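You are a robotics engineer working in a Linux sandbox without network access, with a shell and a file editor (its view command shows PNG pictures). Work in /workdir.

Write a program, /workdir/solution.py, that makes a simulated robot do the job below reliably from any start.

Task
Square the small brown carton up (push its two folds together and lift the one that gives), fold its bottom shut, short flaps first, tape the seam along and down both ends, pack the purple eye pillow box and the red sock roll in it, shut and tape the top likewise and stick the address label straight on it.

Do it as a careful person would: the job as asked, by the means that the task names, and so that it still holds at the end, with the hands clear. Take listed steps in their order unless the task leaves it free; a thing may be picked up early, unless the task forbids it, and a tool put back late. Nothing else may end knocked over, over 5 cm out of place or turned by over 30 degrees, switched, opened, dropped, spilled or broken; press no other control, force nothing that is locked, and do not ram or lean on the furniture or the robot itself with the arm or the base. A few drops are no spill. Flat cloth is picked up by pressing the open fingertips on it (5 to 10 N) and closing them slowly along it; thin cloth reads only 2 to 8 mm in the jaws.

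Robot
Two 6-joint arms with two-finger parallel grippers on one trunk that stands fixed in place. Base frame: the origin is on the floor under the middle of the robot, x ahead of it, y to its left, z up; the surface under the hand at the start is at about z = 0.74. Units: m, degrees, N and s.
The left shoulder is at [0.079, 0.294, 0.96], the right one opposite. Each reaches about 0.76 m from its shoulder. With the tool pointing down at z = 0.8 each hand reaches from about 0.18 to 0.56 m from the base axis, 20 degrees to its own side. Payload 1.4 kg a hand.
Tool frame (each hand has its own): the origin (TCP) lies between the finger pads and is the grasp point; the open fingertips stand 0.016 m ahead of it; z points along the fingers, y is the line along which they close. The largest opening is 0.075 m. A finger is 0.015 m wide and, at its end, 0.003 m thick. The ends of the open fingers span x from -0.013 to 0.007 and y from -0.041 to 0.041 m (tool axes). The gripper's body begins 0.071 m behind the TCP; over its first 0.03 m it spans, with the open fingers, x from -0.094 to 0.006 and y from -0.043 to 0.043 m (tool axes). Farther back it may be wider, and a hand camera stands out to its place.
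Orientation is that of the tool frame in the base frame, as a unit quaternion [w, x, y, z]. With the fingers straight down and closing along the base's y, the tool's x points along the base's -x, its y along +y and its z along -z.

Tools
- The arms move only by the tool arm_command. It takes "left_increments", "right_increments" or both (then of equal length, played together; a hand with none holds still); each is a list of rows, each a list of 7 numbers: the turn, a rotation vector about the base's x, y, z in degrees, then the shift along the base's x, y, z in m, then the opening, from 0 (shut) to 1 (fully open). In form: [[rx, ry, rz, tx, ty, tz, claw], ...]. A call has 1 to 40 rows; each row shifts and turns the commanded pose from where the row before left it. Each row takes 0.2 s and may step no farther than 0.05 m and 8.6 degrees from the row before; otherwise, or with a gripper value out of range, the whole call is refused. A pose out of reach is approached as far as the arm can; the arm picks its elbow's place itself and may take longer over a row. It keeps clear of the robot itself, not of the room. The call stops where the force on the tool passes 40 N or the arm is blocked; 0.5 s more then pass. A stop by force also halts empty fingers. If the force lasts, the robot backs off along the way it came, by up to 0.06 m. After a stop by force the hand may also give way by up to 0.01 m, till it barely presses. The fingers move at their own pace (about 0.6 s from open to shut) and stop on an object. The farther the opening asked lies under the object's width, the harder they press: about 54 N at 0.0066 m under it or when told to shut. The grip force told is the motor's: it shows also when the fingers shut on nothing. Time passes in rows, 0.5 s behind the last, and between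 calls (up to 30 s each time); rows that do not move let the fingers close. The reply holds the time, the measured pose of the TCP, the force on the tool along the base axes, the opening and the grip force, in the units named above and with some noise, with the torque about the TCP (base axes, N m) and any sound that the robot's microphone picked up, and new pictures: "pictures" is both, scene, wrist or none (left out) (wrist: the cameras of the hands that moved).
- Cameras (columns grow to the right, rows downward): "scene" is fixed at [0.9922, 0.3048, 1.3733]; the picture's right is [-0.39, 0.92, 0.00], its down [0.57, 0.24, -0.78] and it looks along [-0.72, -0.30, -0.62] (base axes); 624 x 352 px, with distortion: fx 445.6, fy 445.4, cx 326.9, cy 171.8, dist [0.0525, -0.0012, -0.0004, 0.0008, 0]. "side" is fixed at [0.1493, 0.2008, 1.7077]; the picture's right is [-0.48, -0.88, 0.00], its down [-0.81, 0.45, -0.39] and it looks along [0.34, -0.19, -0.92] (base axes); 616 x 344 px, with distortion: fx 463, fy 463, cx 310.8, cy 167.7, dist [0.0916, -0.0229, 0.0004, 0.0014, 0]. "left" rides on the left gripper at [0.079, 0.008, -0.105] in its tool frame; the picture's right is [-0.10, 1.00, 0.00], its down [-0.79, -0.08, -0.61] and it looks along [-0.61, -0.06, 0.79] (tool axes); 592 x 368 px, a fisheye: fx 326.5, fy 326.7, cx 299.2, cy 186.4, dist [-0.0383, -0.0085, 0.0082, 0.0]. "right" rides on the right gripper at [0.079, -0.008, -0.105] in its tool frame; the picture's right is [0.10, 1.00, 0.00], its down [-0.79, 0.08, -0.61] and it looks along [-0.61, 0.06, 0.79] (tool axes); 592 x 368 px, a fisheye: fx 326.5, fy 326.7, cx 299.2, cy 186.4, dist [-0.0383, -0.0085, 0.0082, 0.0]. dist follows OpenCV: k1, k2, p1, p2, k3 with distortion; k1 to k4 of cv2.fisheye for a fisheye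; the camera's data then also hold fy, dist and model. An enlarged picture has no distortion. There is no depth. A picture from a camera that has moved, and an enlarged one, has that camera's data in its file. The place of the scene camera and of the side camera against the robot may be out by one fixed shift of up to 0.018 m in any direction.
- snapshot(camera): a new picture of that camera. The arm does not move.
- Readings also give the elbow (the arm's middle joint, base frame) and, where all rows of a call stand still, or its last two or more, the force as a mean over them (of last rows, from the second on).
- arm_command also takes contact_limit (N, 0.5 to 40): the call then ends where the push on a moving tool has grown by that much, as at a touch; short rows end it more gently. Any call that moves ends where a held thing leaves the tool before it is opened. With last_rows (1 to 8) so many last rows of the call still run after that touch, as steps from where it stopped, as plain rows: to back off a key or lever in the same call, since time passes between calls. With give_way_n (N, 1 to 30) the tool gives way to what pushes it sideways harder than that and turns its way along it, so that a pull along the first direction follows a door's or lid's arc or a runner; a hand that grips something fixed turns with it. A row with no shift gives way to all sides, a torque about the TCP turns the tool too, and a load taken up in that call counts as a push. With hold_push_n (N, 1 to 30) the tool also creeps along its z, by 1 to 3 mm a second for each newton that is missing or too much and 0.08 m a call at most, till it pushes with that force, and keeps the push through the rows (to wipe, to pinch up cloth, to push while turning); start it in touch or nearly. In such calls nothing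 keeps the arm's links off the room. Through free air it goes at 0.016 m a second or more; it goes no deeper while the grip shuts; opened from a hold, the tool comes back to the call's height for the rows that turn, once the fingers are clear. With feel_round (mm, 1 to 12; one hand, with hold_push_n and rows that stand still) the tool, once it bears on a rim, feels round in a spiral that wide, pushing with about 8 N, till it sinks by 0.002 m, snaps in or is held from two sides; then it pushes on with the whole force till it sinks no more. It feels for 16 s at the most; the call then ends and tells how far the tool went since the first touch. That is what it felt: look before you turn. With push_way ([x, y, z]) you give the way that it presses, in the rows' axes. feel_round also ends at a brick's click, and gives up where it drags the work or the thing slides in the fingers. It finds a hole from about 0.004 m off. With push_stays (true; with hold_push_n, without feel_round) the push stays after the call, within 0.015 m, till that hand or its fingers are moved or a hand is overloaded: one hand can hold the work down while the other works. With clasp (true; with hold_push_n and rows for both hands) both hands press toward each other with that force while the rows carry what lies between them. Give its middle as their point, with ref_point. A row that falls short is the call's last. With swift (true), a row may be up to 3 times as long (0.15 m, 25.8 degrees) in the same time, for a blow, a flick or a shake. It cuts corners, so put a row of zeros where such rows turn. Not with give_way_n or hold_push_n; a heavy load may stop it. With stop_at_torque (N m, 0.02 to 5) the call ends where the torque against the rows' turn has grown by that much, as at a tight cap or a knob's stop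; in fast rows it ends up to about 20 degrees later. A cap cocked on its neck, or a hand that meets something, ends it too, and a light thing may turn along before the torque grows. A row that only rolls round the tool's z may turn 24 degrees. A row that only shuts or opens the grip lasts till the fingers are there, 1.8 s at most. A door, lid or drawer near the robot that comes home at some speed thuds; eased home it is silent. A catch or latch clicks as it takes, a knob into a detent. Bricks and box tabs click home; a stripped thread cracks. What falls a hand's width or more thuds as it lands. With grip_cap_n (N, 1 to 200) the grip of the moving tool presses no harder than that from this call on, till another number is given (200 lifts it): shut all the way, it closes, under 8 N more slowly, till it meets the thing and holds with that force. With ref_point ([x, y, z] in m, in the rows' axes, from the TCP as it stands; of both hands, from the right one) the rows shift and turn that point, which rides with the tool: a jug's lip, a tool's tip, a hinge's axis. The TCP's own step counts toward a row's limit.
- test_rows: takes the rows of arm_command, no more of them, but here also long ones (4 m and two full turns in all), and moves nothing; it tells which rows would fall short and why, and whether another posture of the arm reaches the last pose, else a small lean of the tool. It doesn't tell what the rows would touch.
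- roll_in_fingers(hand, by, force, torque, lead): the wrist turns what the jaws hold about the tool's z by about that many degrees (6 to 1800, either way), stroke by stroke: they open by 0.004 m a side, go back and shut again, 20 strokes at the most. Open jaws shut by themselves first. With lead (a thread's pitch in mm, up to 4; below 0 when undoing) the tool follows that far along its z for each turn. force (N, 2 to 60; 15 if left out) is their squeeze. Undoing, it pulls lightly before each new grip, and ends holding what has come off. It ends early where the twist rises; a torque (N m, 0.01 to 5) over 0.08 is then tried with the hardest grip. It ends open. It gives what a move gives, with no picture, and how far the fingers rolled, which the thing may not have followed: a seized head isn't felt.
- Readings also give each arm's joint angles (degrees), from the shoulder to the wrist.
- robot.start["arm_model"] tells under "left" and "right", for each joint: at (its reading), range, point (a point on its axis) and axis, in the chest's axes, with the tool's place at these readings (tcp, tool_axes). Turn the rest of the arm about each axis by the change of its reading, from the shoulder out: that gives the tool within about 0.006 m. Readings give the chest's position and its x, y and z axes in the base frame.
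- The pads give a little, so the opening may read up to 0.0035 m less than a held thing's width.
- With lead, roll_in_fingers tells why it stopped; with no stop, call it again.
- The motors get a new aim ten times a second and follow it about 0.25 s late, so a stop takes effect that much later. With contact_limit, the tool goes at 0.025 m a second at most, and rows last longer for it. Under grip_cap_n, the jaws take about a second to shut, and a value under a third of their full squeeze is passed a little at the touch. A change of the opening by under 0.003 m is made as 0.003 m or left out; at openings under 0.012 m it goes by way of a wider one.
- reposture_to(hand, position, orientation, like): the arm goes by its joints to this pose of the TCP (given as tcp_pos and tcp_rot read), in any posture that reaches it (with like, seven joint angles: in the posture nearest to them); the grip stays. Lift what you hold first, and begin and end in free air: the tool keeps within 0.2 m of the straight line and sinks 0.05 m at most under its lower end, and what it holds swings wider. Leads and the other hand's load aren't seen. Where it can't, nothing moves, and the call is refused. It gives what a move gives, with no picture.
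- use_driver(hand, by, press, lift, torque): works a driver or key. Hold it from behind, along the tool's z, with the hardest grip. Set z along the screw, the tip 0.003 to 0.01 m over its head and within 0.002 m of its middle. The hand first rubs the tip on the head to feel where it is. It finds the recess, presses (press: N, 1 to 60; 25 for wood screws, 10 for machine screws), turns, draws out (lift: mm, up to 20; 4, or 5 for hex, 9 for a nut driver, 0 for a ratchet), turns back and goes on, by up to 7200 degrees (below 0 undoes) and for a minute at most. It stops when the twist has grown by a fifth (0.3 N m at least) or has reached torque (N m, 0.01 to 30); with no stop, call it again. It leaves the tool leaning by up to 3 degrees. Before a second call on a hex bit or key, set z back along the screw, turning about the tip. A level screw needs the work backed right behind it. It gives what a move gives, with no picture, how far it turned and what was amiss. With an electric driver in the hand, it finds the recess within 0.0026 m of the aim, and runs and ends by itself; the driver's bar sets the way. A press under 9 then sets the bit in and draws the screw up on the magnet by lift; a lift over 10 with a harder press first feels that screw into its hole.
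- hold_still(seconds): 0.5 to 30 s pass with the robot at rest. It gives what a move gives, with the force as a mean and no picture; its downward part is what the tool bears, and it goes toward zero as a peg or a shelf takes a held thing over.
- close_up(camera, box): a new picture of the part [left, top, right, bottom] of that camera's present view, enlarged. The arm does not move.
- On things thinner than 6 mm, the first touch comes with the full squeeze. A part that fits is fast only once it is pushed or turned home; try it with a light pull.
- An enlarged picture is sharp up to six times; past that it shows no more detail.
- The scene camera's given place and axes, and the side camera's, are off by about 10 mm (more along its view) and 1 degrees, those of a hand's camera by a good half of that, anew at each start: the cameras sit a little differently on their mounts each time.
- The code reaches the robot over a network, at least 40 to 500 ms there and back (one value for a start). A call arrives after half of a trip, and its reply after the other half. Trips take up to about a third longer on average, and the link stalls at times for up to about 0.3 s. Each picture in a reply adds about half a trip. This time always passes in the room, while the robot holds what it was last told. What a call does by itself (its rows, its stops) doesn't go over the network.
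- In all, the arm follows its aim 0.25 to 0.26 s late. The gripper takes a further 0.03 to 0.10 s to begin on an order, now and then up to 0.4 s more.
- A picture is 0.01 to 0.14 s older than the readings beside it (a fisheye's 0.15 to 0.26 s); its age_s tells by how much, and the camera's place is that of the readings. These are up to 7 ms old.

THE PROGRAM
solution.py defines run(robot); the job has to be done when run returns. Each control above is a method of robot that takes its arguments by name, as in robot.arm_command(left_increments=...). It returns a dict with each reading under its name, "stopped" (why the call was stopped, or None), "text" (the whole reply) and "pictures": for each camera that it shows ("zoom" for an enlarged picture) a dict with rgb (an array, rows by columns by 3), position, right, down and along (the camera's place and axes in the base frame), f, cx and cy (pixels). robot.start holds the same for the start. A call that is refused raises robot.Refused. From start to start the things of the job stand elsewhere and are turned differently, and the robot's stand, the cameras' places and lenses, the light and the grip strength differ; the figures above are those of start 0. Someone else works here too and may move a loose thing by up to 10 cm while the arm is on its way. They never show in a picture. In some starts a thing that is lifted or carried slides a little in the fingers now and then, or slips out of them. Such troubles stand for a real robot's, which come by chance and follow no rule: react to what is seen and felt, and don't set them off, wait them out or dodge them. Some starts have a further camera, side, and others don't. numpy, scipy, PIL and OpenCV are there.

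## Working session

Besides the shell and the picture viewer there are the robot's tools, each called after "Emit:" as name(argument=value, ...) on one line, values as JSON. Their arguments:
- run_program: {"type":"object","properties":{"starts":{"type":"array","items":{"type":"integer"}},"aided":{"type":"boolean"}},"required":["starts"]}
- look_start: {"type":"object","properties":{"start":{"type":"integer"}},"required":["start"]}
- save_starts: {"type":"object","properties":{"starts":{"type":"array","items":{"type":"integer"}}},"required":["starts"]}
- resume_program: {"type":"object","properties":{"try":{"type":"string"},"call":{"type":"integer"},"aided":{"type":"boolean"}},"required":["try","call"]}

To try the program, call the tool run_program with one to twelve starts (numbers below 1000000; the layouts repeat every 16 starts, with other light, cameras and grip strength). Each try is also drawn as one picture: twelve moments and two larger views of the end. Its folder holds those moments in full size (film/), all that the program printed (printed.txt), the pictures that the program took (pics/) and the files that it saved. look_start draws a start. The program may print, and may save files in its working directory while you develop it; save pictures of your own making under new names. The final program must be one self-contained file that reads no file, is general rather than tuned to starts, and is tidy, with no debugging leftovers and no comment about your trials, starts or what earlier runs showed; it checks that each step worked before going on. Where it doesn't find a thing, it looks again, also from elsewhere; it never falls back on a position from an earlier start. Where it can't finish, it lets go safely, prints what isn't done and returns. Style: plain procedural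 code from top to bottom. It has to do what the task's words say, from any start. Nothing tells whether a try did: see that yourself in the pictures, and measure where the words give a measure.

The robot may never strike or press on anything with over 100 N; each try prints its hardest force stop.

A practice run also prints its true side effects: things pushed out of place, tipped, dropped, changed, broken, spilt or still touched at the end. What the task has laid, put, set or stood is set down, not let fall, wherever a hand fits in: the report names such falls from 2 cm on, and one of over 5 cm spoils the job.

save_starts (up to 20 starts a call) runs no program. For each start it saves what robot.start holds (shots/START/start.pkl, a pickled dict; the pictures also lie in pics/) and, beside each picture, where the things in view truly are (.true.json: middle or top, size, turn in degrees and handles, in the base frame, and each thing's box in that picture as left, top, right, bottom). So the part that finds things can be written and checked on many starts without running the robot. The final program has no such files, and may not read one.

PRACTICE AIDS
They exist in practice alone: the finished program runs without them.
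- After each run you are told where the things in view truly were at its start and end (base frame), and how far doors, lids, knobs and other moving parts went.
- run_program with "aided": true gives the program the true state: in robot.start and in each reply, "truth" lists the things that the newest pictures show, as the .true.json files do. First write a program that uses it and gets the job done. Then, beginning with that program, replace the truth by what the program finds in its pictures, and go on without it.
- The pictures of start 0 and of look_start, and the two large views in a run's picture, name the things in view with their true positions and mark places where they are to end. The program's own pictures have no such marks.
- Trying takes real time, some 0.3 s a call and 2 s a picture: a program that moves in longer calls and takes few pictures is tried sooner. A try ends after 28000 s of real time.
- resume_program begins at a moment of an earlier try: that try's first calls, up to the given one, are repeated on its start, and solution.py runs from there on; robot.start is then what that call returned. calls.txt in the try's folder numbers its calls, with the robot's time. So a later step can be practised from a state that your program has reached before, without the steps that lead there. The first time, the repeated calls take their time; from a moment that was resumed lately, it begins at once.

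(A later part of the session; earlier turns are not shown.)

```bash
cd /workdir && cat dev/a_base.py dev/b_move.py
```

```text
import itertools
import math
import numpy as np
import cv2
from scipy.optimize import least_squares
from scipy.spatial.transform import Rotation

TABLE = 0.74
SIGN = {"left": 1.0, "right": -1.0}
LOW = np.array([-148.0, -88.0, 2.0, -88.0, 2.0, -118.0])
HIGH = np.array([173.0, 118.0, 175.0, 88.0, 178.0, 118.0])
EX, EY, EZ = np.eye(3)


def vec(*a):
    return np.array(a, float)


def unit(v):
    v = np.asarray(v, float)
    return v / np.linalg.norm(v)


def turn(axis, degrees):
    return cv2.Rodrigues(unit(axis) * math.radians(degrees))[0]


def rot(v):
    return cv2.Rodrigues(np.asarray(v, float))[0]


def unrot(R):
    return Rotation.from_matrix(R).as_rotvec()


def pose(R, p):
    T = np.eye(4)
    T[:3, :3], T[:3, 3] = R, p
    return T


def inv(T):
    return pose(T[:3, :3].T, -T[:3, :3].T @ T[:3, 3])


def apply(T, p):
    return np.asarray(p, float) @ T[:3, :3].T + T[:3, 3]


def aim(z, x):
    """Tool axes with the fingers along z and the camera's side towards x."""
    z = unit(z)
    x = unit(np.asarray(x, float) - z * np.dot(x, z))
    return np.column_stack([x, np.cross(z, x), z])


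def links(hand, q):
    """Frames of the six links and of the tool, for joint angles in degrees."""
    s = SIGN[hand]
    T = pose(turn(EZ, -s * q[0]), (0.06, 0.3 * s, 0.96))
    out = [T]
    for shift, axis, angle in (((0.02, 0, 0), EY, q[1]), ((0, 0, 0.264), EY, q[2] - 90),
                               ((0.245, 0, 0.06), EY, q[3]), ((0.074, 0, 0), EZ, s * (q[4] - 90)),
                               ((0, 0, 0), EX, -s * q[5])):
        T = T @ pose(turn(axis, angle), shift)
        out.append(T)
    out.append(T @ pose(aim(EX, -EZ), (0.1663, 0, -0.044)))
    return out


def joints_for(hand, T):
    """Joint angles for a tool pose, and the margin (degrees) to the nearest limit."""
    s = SIGN[hand]
    w = apply(T, (-0.044, 0, -0.1663)) - (0.06, 0.3 * s, 0.96)
    yaw = math.atan2(w[1], w[0])
    R = turn(EZ, -math.degrees(yaw)) @ T[:3, :3]
    side = math.asin(np.clip(R[1, 2], -1, 1))
    pitch = math.atan2(-R[2, 2], R[0, 2])
    x = (turn(EY, math.degrees(pitch)) @ turn(EZ, math.degrees(side))).T @ R[:, 0]
    roll = math.atan2(x[1], -x[2])
    r = math.hypot(w[0], w[1]) - 0.02 - 0.074 * math.cos(pitch)
    h = w[2] + 0.074 * math.sin(pitch)
    upper, fore, d = 0.264, math.hypot(0.245, 0.06), math.hypot(r, h)
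    far = max(0.0, d - (upper + fore))
    bend = math.acos(np.clip((d * d - upper ** 2 - fore ** 2) / (2 * upper * fore), -1, 1))
    q1 = math.degrees(math.atan2(r, h) - math.atan2(fore * math.sin(bend), upper + fore * math.cos(bend)))
    q2 = math.degrees(bend + math.atan2(0.06, 0.245))
    q = vec(-s * math.degrees(yaw), q1, q2, math.degrees(pitch) - q1 - q2 + 90,
            90 + s * math.degrees(side), -s * math.degrees(roll))
    margin = min(np.min(q - LOW), np.min(HIGH - q), math.degrees(bend) - 15 - 1000 * far)
    return q, margin


def read_pose(reply, hand):
    w, x, y, z = reply[hand + "_tcp_rot"]
    return pose(Rotation.from_quat([x, y, z, w]).as_matrix(), reply[hand + "_tcp_pos"])


def read_joints(reply, hand):
    return np.array(reply[hand + "_joint angles"], float)[[0, 1, 3, 4, 5, 6]]


# ---------------------------------------------------------------- motion
# Poses are true ones in the base frame; S["errors"] turns them into what each arm reads.

S = {}
OTHER = {"left": "right", "right": "left"}
TIP = vec(0, 0, 0.013)
STIFFNESS = vec(80, 80, 80, 10, 10, 10)
STICK = vec(0.2, 0.47, 0.38, 0.45, 0.35, 0.35)
MOST_LEAD = vec(6, 6, 6, 14, 14, 10)
TRUNK = [(pose(np.eye(3), (0.02, 0, 0.845)), vec(0.14, 0.42, 0.03)), (pose(np.eye(3), (-0.02, 0, 1.1)), vec(0.04, 0.04, 0.4))]


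class Trouble(Exception):
    pass


def begin(robot):
    S.clear()
    S.update(robot=robot, reply=robot.start, claw={h: 1.0 for h in SIGN}, load={h: None for h in SIGN},
             errors={h: np.zeros(18) for h in SIGN}, things={}, brown={}, goal={}, told={}, lead={}, drag={}, push={},
             weight={h: (TIP, np.zeros(3)) for h in SIGN})
    take_stock(SIGN)


def stand(hand, errors):
    shoulder = pose(np.eye(3), (0.06, 0.3 * SIGN[hand], 0.96))
    return shoulder @ pose(rot(np.radians(errors[6:9])), errors[9:12] / 1000) @ inv(shoulder)


def true_links(hand, q, errors=None):
    errors = S["errors"][hand] if errors is None else errors
    return stand(hand, errors) @ np.array(links(hand, q + errors[:6]))


def joints(hand, T):
    """The joint readings at which the tool truly is at T, and their margin to the limits."""
    errors = S["errors"][hand]
    q = joints_for(hand, inv(stand(hand, errors)) @ T)
    return q[0] - errors[:6], min(q[1] + 8, np.min(q[0] - errors[:6] - LOW), np.min(HIGH - q[0] + errors[:6]))


def tool(hand):
    return true_links(hand, joints_for(hand, read_pose(S["reply"], hand))[0])[-1]


def at_tip(R, p, point=TIP):
    return pose(R, np.asarray(p, float) - R @ point)


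def shifted(T, d):
    return pose(T[:3, :3], T[:3, 3] + np.asarray(d, float))


def backed(T, d):
    return shifted(T, -d * T[:3, 2])


def between(A, B, t):
    R = rot(unrot(B[:3, :3] @ A[:3, :3].T) * t) @ A[:3, :3]
    return pose(R, A[:3, 3] + t * (B[:3, 3] - A[:3, 3]))


def gap(A, B):
    return np.linalg.norm(B[:3, 3] - A[:3, 3]), math.degrees(np.linalg.norm(unrot(B[:3, :3] @ A[:3, :3].T)))


def levers(hand, q, point):
    """For each joint, the degrees that it gives to a force at a point of the tool and to a torque."""
    frames = np.array(links(hand, q))
    axes = frames[range(6), :3, (2, 1, 1, 1, 2, 0)] * vec(-SIGN[hand], 1, 1, 1, SIGN[hand], -SIGN[hand])[:, None]
    return np.degrees(np.c_[np.cross(axes, apply(frames[6], point) - frames[:6, :3, 3]), axes] / STIFFNESS[:, None])


def strain(hand, q):
    """How far the joints' aims must run ahead for the hand to bear its load and give its push."""
    return sum((levers(hand, q, point)[:, :3] @ force for point, force in (S["weight"][hand], S["push"][hand]) if force.any()), np.zeros(6))


def mend(hands, gain=1.0):
    """Lets the joints' aims run ahead by what the soft joints trail, leaving a push as strong as it is."""
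    for h in hands:
        (point, force), goal, now = S["push"][h], S["goal"][h], tool(h)
        way = force / max(np.linalg.norm(force), 1e-9)
        trail = joints(h, shifted(goal, way * ((apply(now, point) - apply(goal, point)) @ way)))[0] - joints(h, now)[0]
        S["lead"][h] = np.clip(S["lead"][h] + gain * trail, -MOST_LEAD, MOST_LEAD)


def push(hand, force=(0, 0, 0), point=TIP):
    S["push"][hand] = (point, np.array(force, float))


def relax(hands):
    for hand in hands:
        S["lead"][hand] = np.zeros(6)
        push(hand)


def move(paths, claw=None, step=0.02, wait=0, **options):
    """Leads the hands through their lists of poses together; returns why it stopped, or None."""
    paths = {h: (list(p) if isinstance(p, list) else [p]) for h, p in paths.items()}
    for h, c in (claw or {}).items():
        S["claw"][h] = float(np.clip(c, 0, 1))
        paths.setdefault(h, [S["goal"][h]])
    track = {h: [S["goal"][h]] for h in paths}
    for k in range(max(len(p) for p in paths.values())):
        legs = {h: (track[h][-1], p[min(k, len(p) - 1)]) for h, p in paths.items()}
        gaps = [gap(*leg) for leg in legs.values()]
        n = max(1, math.ceil(max(max(d / step, a / min(7.5, 300 * step)) for d, a in gaps) - 1e-6))
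        for h, leg in legs.items():
            track[h] += [between(*leg, (i + 1) / n) for i in range(n)]
    told = {}
    for h, poses in track.items():
        angles = np.array([q + strain(h, q) for q in (joints(h, T)[0] for T in poses)]) + S["lead"][h]
        fading = np.clip(1 - np.arange(len(poses)) / min(len(poses) - 1, 4), 0, 1)
        angles += fading[:, None] * (joints_for(h, S["told"][h])[0] - STICK * S["drag"][h] - angles[0])
        told[h] = [S["told"][h]]
        for last, q in zip(angles, angles[1:]):
            S["drag"][h] = np.clip(S["drag"][h] + (q - last) / 0.2, -1, 1)
            told[h].append(links(h, np.clip(q + STICK * S["drag"][h], LOW + 1, HIGH - 1))[-1])
    rows = {h: [] for h in told}
    for k in range(len(told[h]) - 1):
        n = math.ceil(max(max(d / 0.048, a / 8.4, 0.5) for d, a in (gap(*poses[k:k + 2]) for poses in told.values())))
        for h, poses in told.items():
            A, B = poses[k:k + 2]
            rows[h] += [(np.r_[np.degrees(unrot(B[:3, :3] @ A[:3, :3].T)), B[:3, 3] - A[:3, 3]] / n).round(7).tolist() + [S["claw"][h]]] * n
    rows = {h: r + [[0.0] * 6 + [S["claw"][h]]] * wait for h, r in rows.items()}
    for k in range(0, len(rows[h]), 40):
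        S["reply"] = S["robot"].arm_command(**{h + "_increments": r[k:k + 40] for h, r in rows.items()}, **options)
        if S["reply"]["stopped"]:
            take_stock(paths)
            if "contact_limit" not in options:
                raise Trouble("a move was stopped: " + S["reply"]["stopped"][:120])
            return S["reply"]["stopped"]
    S["goal"].update({h: poses[-1] for h, poses in track.items()})
    S["told"].update({h: poses[-1] for h, poses in told.items()})
    return None


def take_stock(hands):
    relax(hands)
    S["goal"].update({h: tool(h) for h in hands})
    S["drag"].update({h: np.zeros(6) for h in hands})
    S["told"].update({h: read_pose(S["reply"], h) for h in hands})


def settle(targets, tries=3, tolerance=0.002):
    """In free air, takes out what the soft joints leave between the aim and the tool."""
    for _ in range(tries):
        off = {h: T for h, T in targets.items() if max(gap(tool(h), T)[0] / tolerance, gap(tool(h), T)[1] / 1.5) > 1}
        if not off:
            break
        mend(off)
        move(off)


def hand_balls(width):
    """Balls (x, y, z, radius) that cover a hand, in its tool frame."""
    balls = [(-0.044, 0, -0.12, 0.036), (-0.044, 0, -0.165, 0.042), (0.088, 0, -0.12, 0.018),
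             (0.055, 0, -0.124, 0.012), (0.025, 0, -0.127, 0.012), (0, 0, -0.128, 0.012)]
    for s in (-1, 1):
        y = s * width / 2
        balls += [(-0.001, y + s * 0.002, 0.009, 0.006), (-0.005, y + s * 0.003, -0.006, 0.01),
                  (-0.011, y + s * 0.005, -0.025, 0.015), (-0.008, y + s * 0.01, -0.05, 0.016),
                  (-0.036, y + s * 0.01, -0.05, 0.016)]
        balls += [(x, s * max(width / 2 + 0.012, 0.029), -0.08, 0.022) for x in (-0.008, -0.044, -0.08)]
    return np.array(balls)


def arm_balls(hand, q):
    frames = true_links(hand, q)
    balls = hand_balls(0.075 * S["claw"][hand])
    if S["load"][hand] is not None:
        balls = np.vstack([balls, S["load"][hand]])
    parts = [(frames[6], balls),
             (frames[3], np.array([(0, 0, 0, 0.042), (0.03, 0, 0.04, 0.035), (0.074, 0, 0.045, 0.038)])),
             (frames[2], np.array([(0, 0, 0, 0.05)] + [(x, 0, 0.06, 0.04) for x in (0.02, 0.08, 0.14, 0.2)])),
             (frames[1], np.array([(0, 0, z, 0.045) for z in (0.07, 0.135, 0.2)]))]
    return np.vstack([np.column_stack([apply(T, b[:, :3]), b[:, 3]]) for T, b in parts])


def room(balls, slabs):
    """The least distance between balls and slabs."""
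    T, half = np.array([s[0] for s in slabs]), np.array([s[1] for s in slabs])
    d = np.abs(np.einsum("sbi,sij->sbj", balls[None, :, :3] - T[:, None, :3, 3], T[:, :3, :3])) - half[:, None]
    return (np.linalg.norm(np.maximum(d, 0), axis=2) + np.minimum(d.max(2), 0) - balls[:, 3]).min()


def clearance(hand, q, skip=(), other=None):
    """How far an arm keeps from the table, the things on it, the robot's plate and the other arm."""
    balls = arm_balls(hand, q)
    slabs = list(TRUNK)
    slabs += [s for name, thing in S["things"].items() if name not in skip for s in thing]
    least = room(balls[:-3], slabs)
    if "table" not in skip:
        least = min(least, (balls[:, 2] - balls[:, 3]).min() - TABLE)
    if "arm" not in skip:
        other = arm_balls(OTHER[hand], joints(OTHER[hand], S["goal"][OTHER[hand]])[0]) if other is None else other
        apart = np.linalg.norm(balls[:, None, :3] - other[None, :, :3], axis=2) - balls[:, None, 3] - other[None, :, 3]
        least = min(least, apart.min() - 0.01)
    return least


def route(hand, T, skip=(), spare=0.025):
    """Poses that lead the hand by its joints to T, clear of everything; None where there is no way."""
    a, b = joints(hand, S["goal"][hand])[0], joints(hand, T)[0]
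    a, b = np.clip(a, LOW + 1.5, HIGH - 1.5), np.clip(b, LOW + 1.5, HIGH - 1.5)
    other = arm_balls(OTHER[hand], joints(OTHER[hand], S["goal"][OTHER[hand]])[0])
    weight = vec(1, 1, 0.9, 0.5, 0.4, 0.25)
    ends = [(q, clearance(hand, q, skip, other) - 0.002) for q in (a, b)]

    def free(q):
        need = min([spare] + [c + 0.0012 * np.linalg.norm((q - e) * weight) for e, c in ends])
        return clearance(hand, q, skip, other) >= need

    def line(p, q):
        n = max(1, math.ceil(np.linalg.norm((q - p) * weight) / 2.5))
        return [p + (q - p) * (k + 1) / n for k in range(n)]

    def open_line(p, q):
        points = line(p, q)
        return all(free(x) for k in (4, 2, 1, 3, 0) for x in points[k::5])

    way = [a, b]
    if not open_line(a, b):
        chance = np.random.default_rng(0)
        trees = [[(a, None)], [(b, None)]]
        for k in range(1500):
            side = k % 2
            centre = (a, b, (a + b) / 2 - (0, 25, 10, 0, 0, 0))[chance.integers(3)]
            q = np.clip(centre + chance.normal(size=6) * chance.uniform(3, 30) / weight ** 0.7, LOW + 5, HIGH - 5)
            q[2] = max(q[2], 35)
            near = [min(t, key=lambda node: np.linalg.norm((node[0] - q) * weight)) for t in trees]
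            if not free(q) or not open_line(near[side][0], q):
                continue
            trees[side].append((q, near[side]))
            if open_line(q, near[1 - side][0]):
                way = [q]
                while near[0]:
                    way, near[0] = [near[0][0]] + way, near[0][1]
                while near[1]:
                    way, near[1] = way + [near[1][0]], near[1][1]
                break
        else:
            return None
        for _ in range(25):
            i, j = sorted(chance.uniform(0, len(way) - 1, 2))
            p, q = (way[int(t)] + (way[int(t) + 1] - way[int(t)]) * (t % 1) for t in (i, j))
            if int(i) != int(j) and open_line(p, q):
                way = way[:int(i) + 1] + [p, q] + way[int(j) + 1:]
    points = [x for p, q in zip(way, way[1:]) for x in line(p, q)]
    poses, last = [], S["goal"][hand]
    for P, following in zip(*(lambda c: (c, c[1:]))([true_links(hand, q)[-1] for q in points])):
        d, angle = gap(last, following)
        if d > 0.04 or angle > 7.4:
            poses.append(P)
            last = P
    return poses + [T]


def travel(hand, T, claw=None, skip=(), step=0.04, exact=False):
    if claw is not None:
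        S["claw"][hand], claw = max(claw, S["claw"][hand]), {hand: claw}
    poses = route(hand, T, skip) or route(hand, T, skip, 0.008)
    if poses is None:
        raise Trouble(f"the {hand} arm finds no clear way")
    relax([hand])
    move({hand: poses}, claw, step)
    settle({hand: T}, *((3, 0.002) if exact else (1, 0.012)))


def reach(hand, T, claw=None, skip=()):
    """Travels to T; where things are near, by way of a pose over it from which the hand comes down slowly."""
    over = shifted(T, 0.05 * EZ)
    if clearance(hand, joints(hand, T)[0], ("carton", "arm")) < 0.05 and joints(hand, over)[1] > 4:
        travel(hand, over, claw, skip)
        move({hand: T}, step=0.012)
    else:
        travel(hand, T, claw, skip)
```

```bash
cd /workdir && cat dev/g_flaps.py dev/x36.py
```

```text
# ---------------------------------------------------------------- folding flaps

def upper_end():
    return int(S["carton"]["T"][2, 2] > 0)


def crease(k):
    """The frame of an upper flap's crease: x along it, y into the carton, z up."""
    F = carton_slabs(S["carton"]["T"], S["carton"]["skew"], np.zeros(8))[4 + k][0]
    inward = F[:3, 1] * np.sign((S["carton"]["T"][:3, 3] - F[:3, 3]) @ F[:3, 1])
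    return pose(np.column_stack([np.cross(inward, F[:3, 2]), inward, F[:3, 2]]), apply(F, (0, 0, -FLAP / 2)))


def on_flap(angle, out, along, over):
    """A point over a flap's outer face, in its crease's frame."""
    return turn(EX, -angle) @ vec(along, -BOARD / 2 - over, out)


def flap_pair(short):
    """The upper short or long flaps, by the hand that each is nearer to."""
    pair = sorted((4 * upper_end() + int(short) + n for n in (0, 2)), key=lambda k: crease(k)[1, 3])
    return dict(right=pair[0], left=pair[1])


def scene_with(ks, angle):
    flaps = np.array(S["carton"]["flaps"], float)
    flaps[list(ks)] = angle
    return carton_slabs(S["carton"]["T"], S["carton"]["skew"], flaps)


def shell_room(T, claw, slabs):
    """How far the hand, but for its fingers' ends, keeps from the slabs."""
    shell = hand_balls(0.075 * claw)
    shell = shell[shell[:, 2] < -0.015]
    return room(np.c_[apply(T, shell[:, :3]), shell[:, 3]], slabs)


def apart(a, b):
    return (np.linalg.norm(a[:, None, :3] - b[None, :, :3], axis=2) - a[:, None, 3] - b[None, :, 3]).min()


def best_pair(options, stages):
    """Of each hand's (rating, way), the two ways that are best together and keep the arms apart at these stages."""
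    found = {hand: sorted(o, key=lambda f: -f[0])[:40] for hand, o in options.items()}
    balls = {hand: [[arm_balls(hand, joints(hand, way(s)[0])[0]) for s in stages] for _, way in found[hand]] for hand in SIGN}
    best = (-0.3, None)
    for (i, (a, left)), (j, (b, right)) in itertools.product(enumerate(found["left"]), enumerate(found["right"])):
        if min(a, b) + 0.1 * (a + b) > best[0]:
            between_arms = min(apart(p, q) for p, q in zip(balls["left"][i], balls["right"][j]))
            best = max(best, (min(a, b, between_arms / 0.025) + 0.1 * (a + b), dict(left=left, right=right)), key=lambda o: o[0])
    S["rated"] = best[0]
    if best[1] is None:
        raise Trouble("the hands cannot reach the flaps")
    return best[1]


def short_ways(hand, k, last):
    """Ways for the open hand to fold a short flap with one finger and then squeeze it towards its wall."""
    C, ways, angles = crease(k), [], (0, 45, 90, max(last, 120))
    others = [slab for n, slab in enumerate(S["things"]["carton"]) if n in (0, 2) or n >= 4 and n % 2 == 0]
    for roll, along, lean, first, final in itertools.product((1, -1), np.arange(-0.045, 0.046, 0.015), range(-30, 31, 10), (-15, 0, 20, 40), (0, 12)):
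        def way(angle, over=0.0, how=(roll, along, lean, first, final)):
            roll, along, lean, first, final = how
            p = on_flap(angle, 0.05, along, over + 0.002)
            R = turn(EX, np.interp(angle, (0, 110), (first, final))) @ turn(EY, lean) @ aim(-EZ, roll * EX)
            width = min(0.075, p[1] + 0.003 + over + max(0, 130 - angle) * 0.0008)
            return C @ at_tip(R, p, (0, -roll * (width / 2 + 0.0015), 0.014)), width / 0.075
        if min(joints(hand, way(a)[0])[1] for a in angles[::3]) > 5:
            free = min(shell_room(*way(a), others) for a in angles[2:])
            if free > -0.004:
                rating = min(ease(hand, [way(a)[0] for a in angles], ("carton", "arm")), (free + 0.005) / 0.01)
                ways.append((rating - abs(first) / 300 - abs(lean) / 300 - final / 60, way))
    return ways


def long_ways(hand, k, pair, along):
    """Ways for the shut fingers to fold a long flap, touching it at this place along the seam."""
    C, ways, angles = crease(k), [], (0, 30, 60, 90)
    along *= C[:3, 0] @ seam()[:3, 0]
    scenes = [scene_with(pair.values(), a) for a in angles]
    for roll, lean, first in itertools.product(range(0, 360, 30), range(-45, 46, 15), (10, 25, 40, 55)):
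        def way(angle, over=0.0, how=(roll, lean, first)):
            roll, lean, first = how
            R = turn(EX, first - angle / 90 * np.clip(first - 20, 0, 20)) @ turn(EY, lean) @ turn(EZ, roll) @ aim(-EZ, EX)
            return C @ at_tip(R, on_flap(angle, 0.048, along, over + 0.004)), 0.0
        if min(joints(hand, way(a)[0])[1] for a in angles[::3]) > 8:
            free = min(shell_room(*way(a), scene) for a, scene in zip(angles, scenes))
            if free > 0.001:
                ways.append((min(ease(hand, [way(a)[0] for a in angles], ("carton", "arm")), free / 0.012) - abs(lean) / 200, way))
    return ways


def hold_way(folding):
    """A way for the right hand to come down astride its long flap, one finger on the short flap and one behind the wall."""
    F, best = seam(), (-0.3, None)
    left = np.vstack([arm_balls("left", joints("left", folding(a)[0])[0]) for a in (0, 45, 90)])
    for roll, lean in itertools.product((1, -1), (6, 10, 14)):
        def way(rise, slack=0.0, how=(roll, lean)):
            R = turn(EX, -how[1]) @ aim(-EZ, how[0] * EX) @ turn(EY, 4)
            inner = vec(-0.055, WIDTH / 2 + BOARD - 0.044 - slack, rise - 0.005)
            return F @ at_tip(R, inner, vec(0, how[0] * (0.0225 + slack), 0.016)), (0.045 + 2 * slack) / 0.075
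        rating = min(ease("right", [way(rise)[0] for rise in (0, 0.095)], ("carton", "arm")),
                     apart(left, arm_balls("right", joints("right", way(0)[0])[0])) / 0.025)
        best = max(best, (rating - lean / 100, way), key=lambda b: b[0])
    S["rated"] = best[0]
    return best


def follow(ways, stages, gain=0.9, **options):
    """Leads the hands through stages of their ways, with the aims running ahead by what the soft joints trail."""
    for stage in stages:
        aims = {h: way(*np.atleast_1d(stage)) for h, way in ways.items()}
        mend(ways, gain)
        move({h: a[0] for h, a in aims.items()}, {h: a[1] for h, a in aims.items()}, step=0.008, **options)
        trace(stage, aims)


def come_to(ways, *stage):
    for hand, way in ways.items():
        travel(hand, *way(*stage))
    settle({hand: way(*stage)[0] for hand, way in ways.items()})


def fold_short(last):
    """Folds the short flaps, each as far as last tells for its hand."""
    pair = flap_pair(True)
    S["claw"].update(left=1.0, right=1.0)
    ways = best_pair({h: short_ways(h, k, last[h]) for h, k in pair.items()}, (45, 90, 120))
    ways = {h: lambda angle, over=0.0, way=way, h=h: way(min(angle, last[h]), over) for h, way in ways.items()}
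    come_to(ways, 0, 0.022)
    most = max(last.values())
    follow(ways, np.linspace(0, most, round(most / 9)))
    follow(ways, [most], wait=15)
    relax(ways)
    for angle in (130, 105, 80):
        move({h: way(angle, 0.004)[0] for h, way in ways.items()}, {h: way(angle, 0.004)[1] for h, way in ways.items()})
    move({h: way(60, 0.02)[0] for h, way in ways.items()})


def fold_long(hold):
    """Folds the long flaps; with hold, the first while the right hand holds its short flap down."""
    pair, stages = flap_pair(False), list(range(0, 91, 9)) + [90]
    S["claw"].update(left=0.0, right=0.0)
    ways = best_pair({h: long_ways(h, k, pair, -0.045 * hold) for h, k in pair.items()}, (45, 90))
    if hold:
        holding = {"right": hold_way(ways["left"])[1]}
        come_to(holding, 0.098, 0.008)
        follow(holding, [(rise, 0.008) for rise in (0.07, 0.045, 0.025, 0.012, 0.005)] + [(0, 0.004), (0, 0)])
        come_to({"left": ways["left"]}, 0, 0.02)
        follow({"left": ways["left"]}, stages)
        S["carton"]["flaps"][[flap_pair(True)["right"], pair["left"]]] = 90
        note_carton()
        relax(holding)
        follow(holding, [(0.005, 0.008), (0.05, 0.008), (0.098, 0.008)], 0)
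        come_to({"right": ways["right"]}, 0, 0.02)
        follow({"right": ways["right"]}, stages)
    else:
        come_to(ways, 0, 0.02)
        follow(ways, stages)
    relax(ways)
    move({h: way(70, 0.005)[0] for h, way in ways.items()})
    move({h: way(40, 0.02)[0] for h, way in ways.items()})
def run(robot):
    load_state(robot,'061_start0/state'); cam0('scene'); cam0('side'); see_carton(); S['things'].pop('box',None); S['things'].pop('sock',None); c=seam()[:3,3]
    S['quiet']=1
    fold_short(dict(left=154,right=128)); note_carton(**tell('short')); zoom(0,'scene',c,0.16); S['quiet']=0; save_state('short')
    fold_long(True); note_carton(**tell('long')); zoom(1,'scene',c,0.16)
    true_gun(); S['park']=S['items']['gun']; save_state('half')
    tape_seam(); tell('taped'); save_state()
    F=seam(); travel('right',rest_pose('right'))
    peek('left',apply(F,(0.113,0,-0.03)),apply(F,(0.26,-0.05,0.09)))
    travel('left',rest_pose('left')); zoom(2,'scene',c,0.16); zoom(3,'side',c,0.16)
```

```bash
cd /workdir && cat dev/h_tape.py dev/h_pack.py
```

```text
# ---------------------------------------------------------------- taping
# The gun's frame has x from the handle to the roller and z up as it lies on its side.

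ROLLER = vec(0.141, -0.0495, 0)
GUN_BALLS = np.array([(0.0355 + 0.03 * math.cos(a), 0.009 + 0.03 * math.sin(a), 0, 0.033) for a in np.arange(6) * math.pi / 3]
                     + [(0.1, -0.025, 0, 0.03), (0.141, -0.0495, 0.012, 0.016), (0.141, -0.0495, -0.012, 0.016)]
                     + [(x, -0.0165, 0, 0.02) for x in np.arange(-0.14, -0.02, 0.025)])


def gun_grip(side, lean, along=-0.045):
    """The tool's pose in the gun's frame, with the camera towards the roller (side 1) or away from it."""
    return pose(aim(turn(EY, -lean) @ -EZ, side * EX), (along, -0.0165, -0.007))


def gun_load(H):
    return np.c_[apply(inv(H), GUN_BALLS[:, :3]), GUN_BALLS[:, 3]]


def gun_at(F, along, up, tilt, bank=0):
    """The gun's pose with its roller's middle at this place by the seam and its handle tilted forward."""
    R = turn(EY, tilt) @ turn(EX, bank) @ np.column_stack([-EZ, -EX, EY])
    return F @ at_tip(R, (along, 0, up), ROLLER)


def strokes(far, near):
    """The roller's places, the gun's tilts and the pushes (forward, down): to the first part of the top, and from there on."""
    first = [(-0.145, -0.045, far, 0, 0), (-0.128, -0.045, far, 0, 0), (-0.128, -0.045, far, 4, 0)]
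    first += [(-0.128, z, far, 7, 0) for z in (-0.045, -0.033, -0.021, -0.01)]
    first += [(-0.128, -0.003, far + 5, 2, 0), (-0.122, 0.014, far / 2 - 5, 0, 0), (-0.1, 0.016, -10, 0, 0)]
    first += [(-0.1, 0.011, -10, 0, down) for down in (0, 4, 8)] + [(s, 0.01, -10, 0, 8) for s in (-0.088, -0.076, -0.064, -0.052)]
    rest = [(s, 0.008, tilt, 0, 8) for s, tilt in zip(np.arange(-0.04, 0.105, 0.018), (-10, -10, -5, 0, 5, 10, 18, 26, 34))]
    rest += [(0.1, 0.008, 45, 0, 4), (0.104, 0.014, near - 12, 0, 0), (0.13, 0.012, near - 4, 0, 0), (0.132, -0.008, near, 0, 0),
             (0.13, -0.022, near, 0, 0), (0.125, -0.022, near, 0, 0)]
    rest += [(0.124, z, near, -4, 0) for z in (-0.022, -0.034, -0.046, -0.058, -0.068)]
    return first, rest


def plan_tape(F, H):
    """How well the seam at F can be taped; the gun's tilts at both walls; the left hand's poses across the seam and beside it."""
    load, claws = S["load"]["right"], dict(S["claw"])
    S["load"]["right"], S["claw"]["right"] = gun_load(H), 0.3

    def stroke(stages):
        poses = [gun_at(F, *stage[:3]) @ H for stage in stages]
        return ease("right", poses, ("carton", "gun", "arm")), np.vstack([arm_balls("right", joints("right", T)[0]) for T in poses])

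    def best_press(options, balls):
        rated = sorted(((ease("left", [T], ("carton", "arm")) - cost, T) for T, cost in options), key=lambda o: -o[0])
        best = (-2, None)
        for rating, T in rated:
            if rating > best[0]:
                best = max(best, (min(rating, apart(arm_balls("left", joints("left", T)[0]), balls) / 0.03), T), key=lambda b: b[0])
        return best

    first = {far: stroke(strokes(far, 0)[0][::4]) for far in (-50, -42, -34, -26)}
    far = max(first, key=lambda f: min(first[f][0], 0.6) - f / 200)
    S["claw"]["left"] = 0.6
    across = best_press([(F @ at_tip(turn(EY, lean) @ aim(-EZ, roll * EX), (along, 0, 0)), abs(along - 0.05) * 5 + abs(lean - 20) / 200)
                         for along in (0.05, 0.065) for lean in range(10, 51, 8) for roll in (1, -1)], first[far][1])
    S["claw"]["left"] = 0.0
    options = [(F @ at_tip(turn(EZ, way) @ turn(EX, lean) @ turn(EZ, roll) @ aim(-EZ, EX), (along, -0.058, 0.002)), lean / 200 + abs(along) * 2)
               for along in (-0.04, 0, 0.04) for way in (0, 25, 50) for lean in (35, 50) for roll in range(0, 360, 30)]
    best = (-3, None, None)
    for near in (64, 58, 52):
        rating, balls = stroke(strokes(0, near)[1][::3] + [(0.124, -0.068, tilt) for tilt in (near, 34)])
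        beside = best_press(options, balls)
        best = max(best, (min(rating, beside[0]) + near / 200 - 0.32, near, beside[1]), key=lambda b: b[0])
    S["load"]["right"], S["claw"] = load, claws
    S["why"] = np.round([first[far][0], across[0], rating, beside[0]], 2)
    return min(first[far][0], across[0], best[0]), far, best[1], across[1], best[2]


def note_gun(G):
    S["items"]["gun"] = G
    S["things"]["gun"] = [(G @ pose(np.eye(3), c), vec(*half)) for c, half in (
        ((0.0355, 0.009, 0), (0.05, 0.05, 0.029)), ((-0.09, -0.0165, 0), (0.063, 0.014, 0.016)), ((0.12, -0.04, 0), (0.033, 0.022, 0.027)))]


def take_gun(H):
    """Picks the gun up with this grip; returns how it then lies in the hand."""
    G = S["items"]["gun"]
    travel("right", backed(G @ H, 0.07), 0.8, exact=True)
    move({"right": G @ H}, step=0.012)
    settle({"right": G @ H})
    move({}, {"right": 0.0}, wait=4)
    say("gun", "right")
    S["things"].pop("gun")
    S["load"]["right"], S["weight"]["right"] = gun_load(H), (apply(inv(H), (0.025, 0, -0.005)), 4.5 * EZ)
    move({"right": shifted(G @ H, 0.06 * EZ)}, step=0.012)
    return H


def put_gun(G, H):
    travel("right", shifted(G @ H, 0.05 * EZ), exact=True)
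    move({"right": shifted(G @ H, 0.003 * EZ)}, step=0.01)
    S["load"]["right"], S["weight"]["right"] = None, (TIP, np.zeros(3))
    move({"right": G @ H}, wait=1)
    move({}, {"right": 0.8}, wait=3)
    move({"right": backed(G @ H, 0.08)})
    note_gun(G)


def hold_flaps(T):
    """Catches both long flaps with the left hand's open fingers and presses them shut."""
    def way(rise, claw):
        return shifted(T, rise * EZ), claw
    travel("left", *way(0.075, 1.0), exact=True)
    follow({"left": way}, ((0.04, 1.0), (0.03, 0.9), (0.02, 0.8), (0.01, 0.7), (0.005, 0.65), (0, 0.6), (-0.003, 0.6), (-0.003, 0.6)))
    S["carton"]["flaps"][4 * upper_end():][:4] = 90
    note_carton()


def tape_seam():
    H, F = gun_grip(1, 15), seam()
    rating, far, near, across, beside = plan_tape(F, H)
    print("tape", rating, far, near, S["why"])
    travel("right", rest_pose("right"))
    hold_flaps(across)
    H = take_gun(H)

    def roll(along, up, tilt, forward=0, down=0):
        mend(["right"], 0.8)
        push("right", F[:3, :3] @ (forward, 0, -down), apply(inv(H), ROLLER))
        move({"right": gun_at(F, along, up, tilt) @ H}, step=0.006)
        trace_gun(F, H, (along, up, tilt))

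    first, rest = strokes(far, near)
    travel("right", gun_at(F, -0.16, -0.02, far) @ H, exact=True)
    push("left", -8 * EZ)
    move({"left": S["goal"]["left"]})
    for stage in first:
        roll(*stage)
    push("left")
    move({"left": S["goal"]["left"]})
    relax(["left"])
    move({"left": shifted(S["goal"]["left"], 0.04 * EZ - 0.02 * F[:3, 1])})
    travel("left", shifted(beside, 0.025 * EZ), 0.0, exact=True)
    move({"left": beside}, step=0.008)
    for force in (6, 12):
        mend(["left"], 0.8)
        push("left", -force * EZ)
        move({"left": beside})
    for stage in rest:
        if stage[2] == 45:
            push("left", -15 * EZ + 2 * F[:3, 0])
            move({"left": beside})
        roll(*stage)
    for tilt in range(near - 6, 27, -6):
        roll(0.124, -0.068, tilt, -4)
        if "snap" in S["reply"]["text"]:
            break
    roll(0.142, -0.068, tilt)
    relax(["right"])
    move({"right": gun_at(F, 0.16, 0.03, 30) @ H}, step=0.015)
    push("left")
    move({"left": beside})
    relax(["left"])
    move({"left": shifted(beside, 0.04 * EZ - 0.02 * F[:3, 1])})
    put_gun(S["park"], H)


# ---------------------------------------------------------------- packing

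SIZES = dict(box=vec(0.125, 0.052, 0.036), sock=vec(0.116, 0.052, 0.04))


def seam():
    """The frame of the upper seam: x along it towards the robot's left, z up, origin in its middle."""
    T = S["carton"]["T"]
    along = unit(T[:3, 0] * (1, 1, 0)) * np.sign(T[1, 0])
    middle = np.mean([slab[0][:3, 3] for slab in S["things"]["carton"][:4]], 0)
    return pose(np.column_stack([along, np.cross(EZ, along), EZ]), middle + EZ * (HEIGHT + BOARD) / 2)


def skin(parts):
    """Points on the edges of convex parts."""
    t = np.linspace(0, 1, 6)[:, None, None]
    pairs = [np.array(list(itertools.combinations(p, 2))) for p in parts]
    return np.unique(np.vstack([(p[:, 0] * t + p[:, 1] * (1 - t)).reshape(-1, 3) for p in pairs]).round(3), axis=0)


def room_inside(points):
    """How far points, in the seam's frame, keep from the walls and the upright flaps."""
    inside = np.minimum(LENGTH / 2 - np.abs(points[:, 0]), WIDTH / 2 - np.abs(points[:, 1]))
    return np.maximum(inside, points[:, 2] - FLAP).min()


def plan_pack(hand, name, side):
    """The grip on a thing, in its frame, and the hand's poses from its place in the carton up and out."""
    A, F, size = S["items"][name], seam(), SIZES[name]
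    shell = skin(gripper_parts(size[1] + 0.01))
    options = []
    for end, tilt, offset, lean in itertools.product((1, -1), range(-30, 31, 5), np.arange(-0.04, 0.041, 0.008), (10, 15)):
        K = at_tip(turn(EY, tilt) @ aim(-EZ, EX), (offset, 0, -0.002), vec(0, 0, 0.016))
        rise = size[2] / 2 + size[1] / 2 * math.sin(math.radians(lean)) - HEIGHT + BOARD
        B = pose(turn(EX, side * lean) @ turn(EZ, 90 - 90 * end), (-0.034, side * 0.032, rise))
        free = room_inside(apply(B @ K, shell))
        if free > 0:
            grips = [(min(joints(hand, shifted(G @ K, z * EZ))[1] for z in (0, 0.05)), G) for G in (A, turn_about(A, 180))]
            margin, G = max(grips, key=lambda g: g[0])
            rating = min(free / 0.012, (min(margin, joints(hand, F @ B @ K)[1]) - 4) / 10)
            options.append((rating - abs(offset) * 4 - lean / 100, G, K, B))
    best = (0, None, None, None)
    for rating, G, K, B in sorted(options, key=lambda o: -o[0])[:6]:
        points, way = np.vstack([apply(K, shell), skin([box_corners((np.eye(4), size / 2))])]), [B]
        for _ in range(8):
            steps = []
            for d in itertools.product((0, -1, 1), repeat=4):
                T = pose(rot(np.radians((3 * d[0], 3 * d[1], 0))) @ way[-1][:3, :3], way[-1][:3, 3] + (0.007 * d[2], 0.005 * d[3], 0.024))
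                fit = min(room_inside(apply(T, points)) / 0.012, (joints(hand, F @ T @ K)[1] - 4) / 10, 1.3)
                steps.append((fit - 0.02 * np.abs(d).sum(), T))
            fit, T = max(steps, key=lambda s: s[0])
            rating, way = min(rating, fit), way + [T]
        if ease(hand, [G @ K, shifted(G @ K, 0.05 * EZ)], ("table", "arm", name)) > 0:
            best = max(best, (rating, G, K, [F @ T @ K for T in way]), key=lambda b: b[0])
    return best


def pack(hand, name, side):
    """Lays a thing lengthwise in the carton, to one side and towards its far end."""
    rating, G, K, way = plan_pack(hand, name, side)
    print("pack", name, rating, K[:3, 2:].T, [(apply(inv(seam()), T[:3, 3]) * 1000).round().tolist() for T in way])
    travel(OTHER[hand], rest_pose(OTHER[hand]))
    travel(hand, shifted(G @ K, 0.05 * EZ), 1.0, exact=True)
    move({hand: G @ K}, step=0.01)
    settle({hand: G @ K})
    move({}, {hand: 0.0}, wait=6, grip_cap_n=12)
    say("grip", hand)
    width = S["reply"][hand + "_grip_width"]
    S["things"].pop(name)
    S["load"][hand] = np.array([np.r_[apply(inv(K), (x, 0, 0)), 0.03] for x in (-0.042, -0.014, 0.014, 0.042)])
    move({hand: shifted(G @ K, 0.05 * EZ)})
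    say("up", hand)
    travel(hand, way[-1], exact=True)
    zoom(name + "0", "scene", seam()[:3, 3] + 0.08 * EZ, 0.16)
    for T in way[-2::-1]:
        mend([hand], 0.7)
        move({hand: T}, step=0.01)
        say("", hand)
    tell("in"); print(truth(name if name != "sock" else "sock roll"))
    zoom(name + "1", "scene", seam()[:3, 3] + 0.08 * EZ, 0.16)
    move({}, {hand: (width + 0.008) / 0.075}, wait=3, grip_cap_n=200)
    S["load"][hand] = None
    move({hand: way[1:]}, step=0.012)
    tell("out"); print(truth(name if name != "sock" else "sock roll"))
    travel(hand, rest_pose(hand))
    zoom(name + "2", "side", seam()[:3, 3], 0.16)
```

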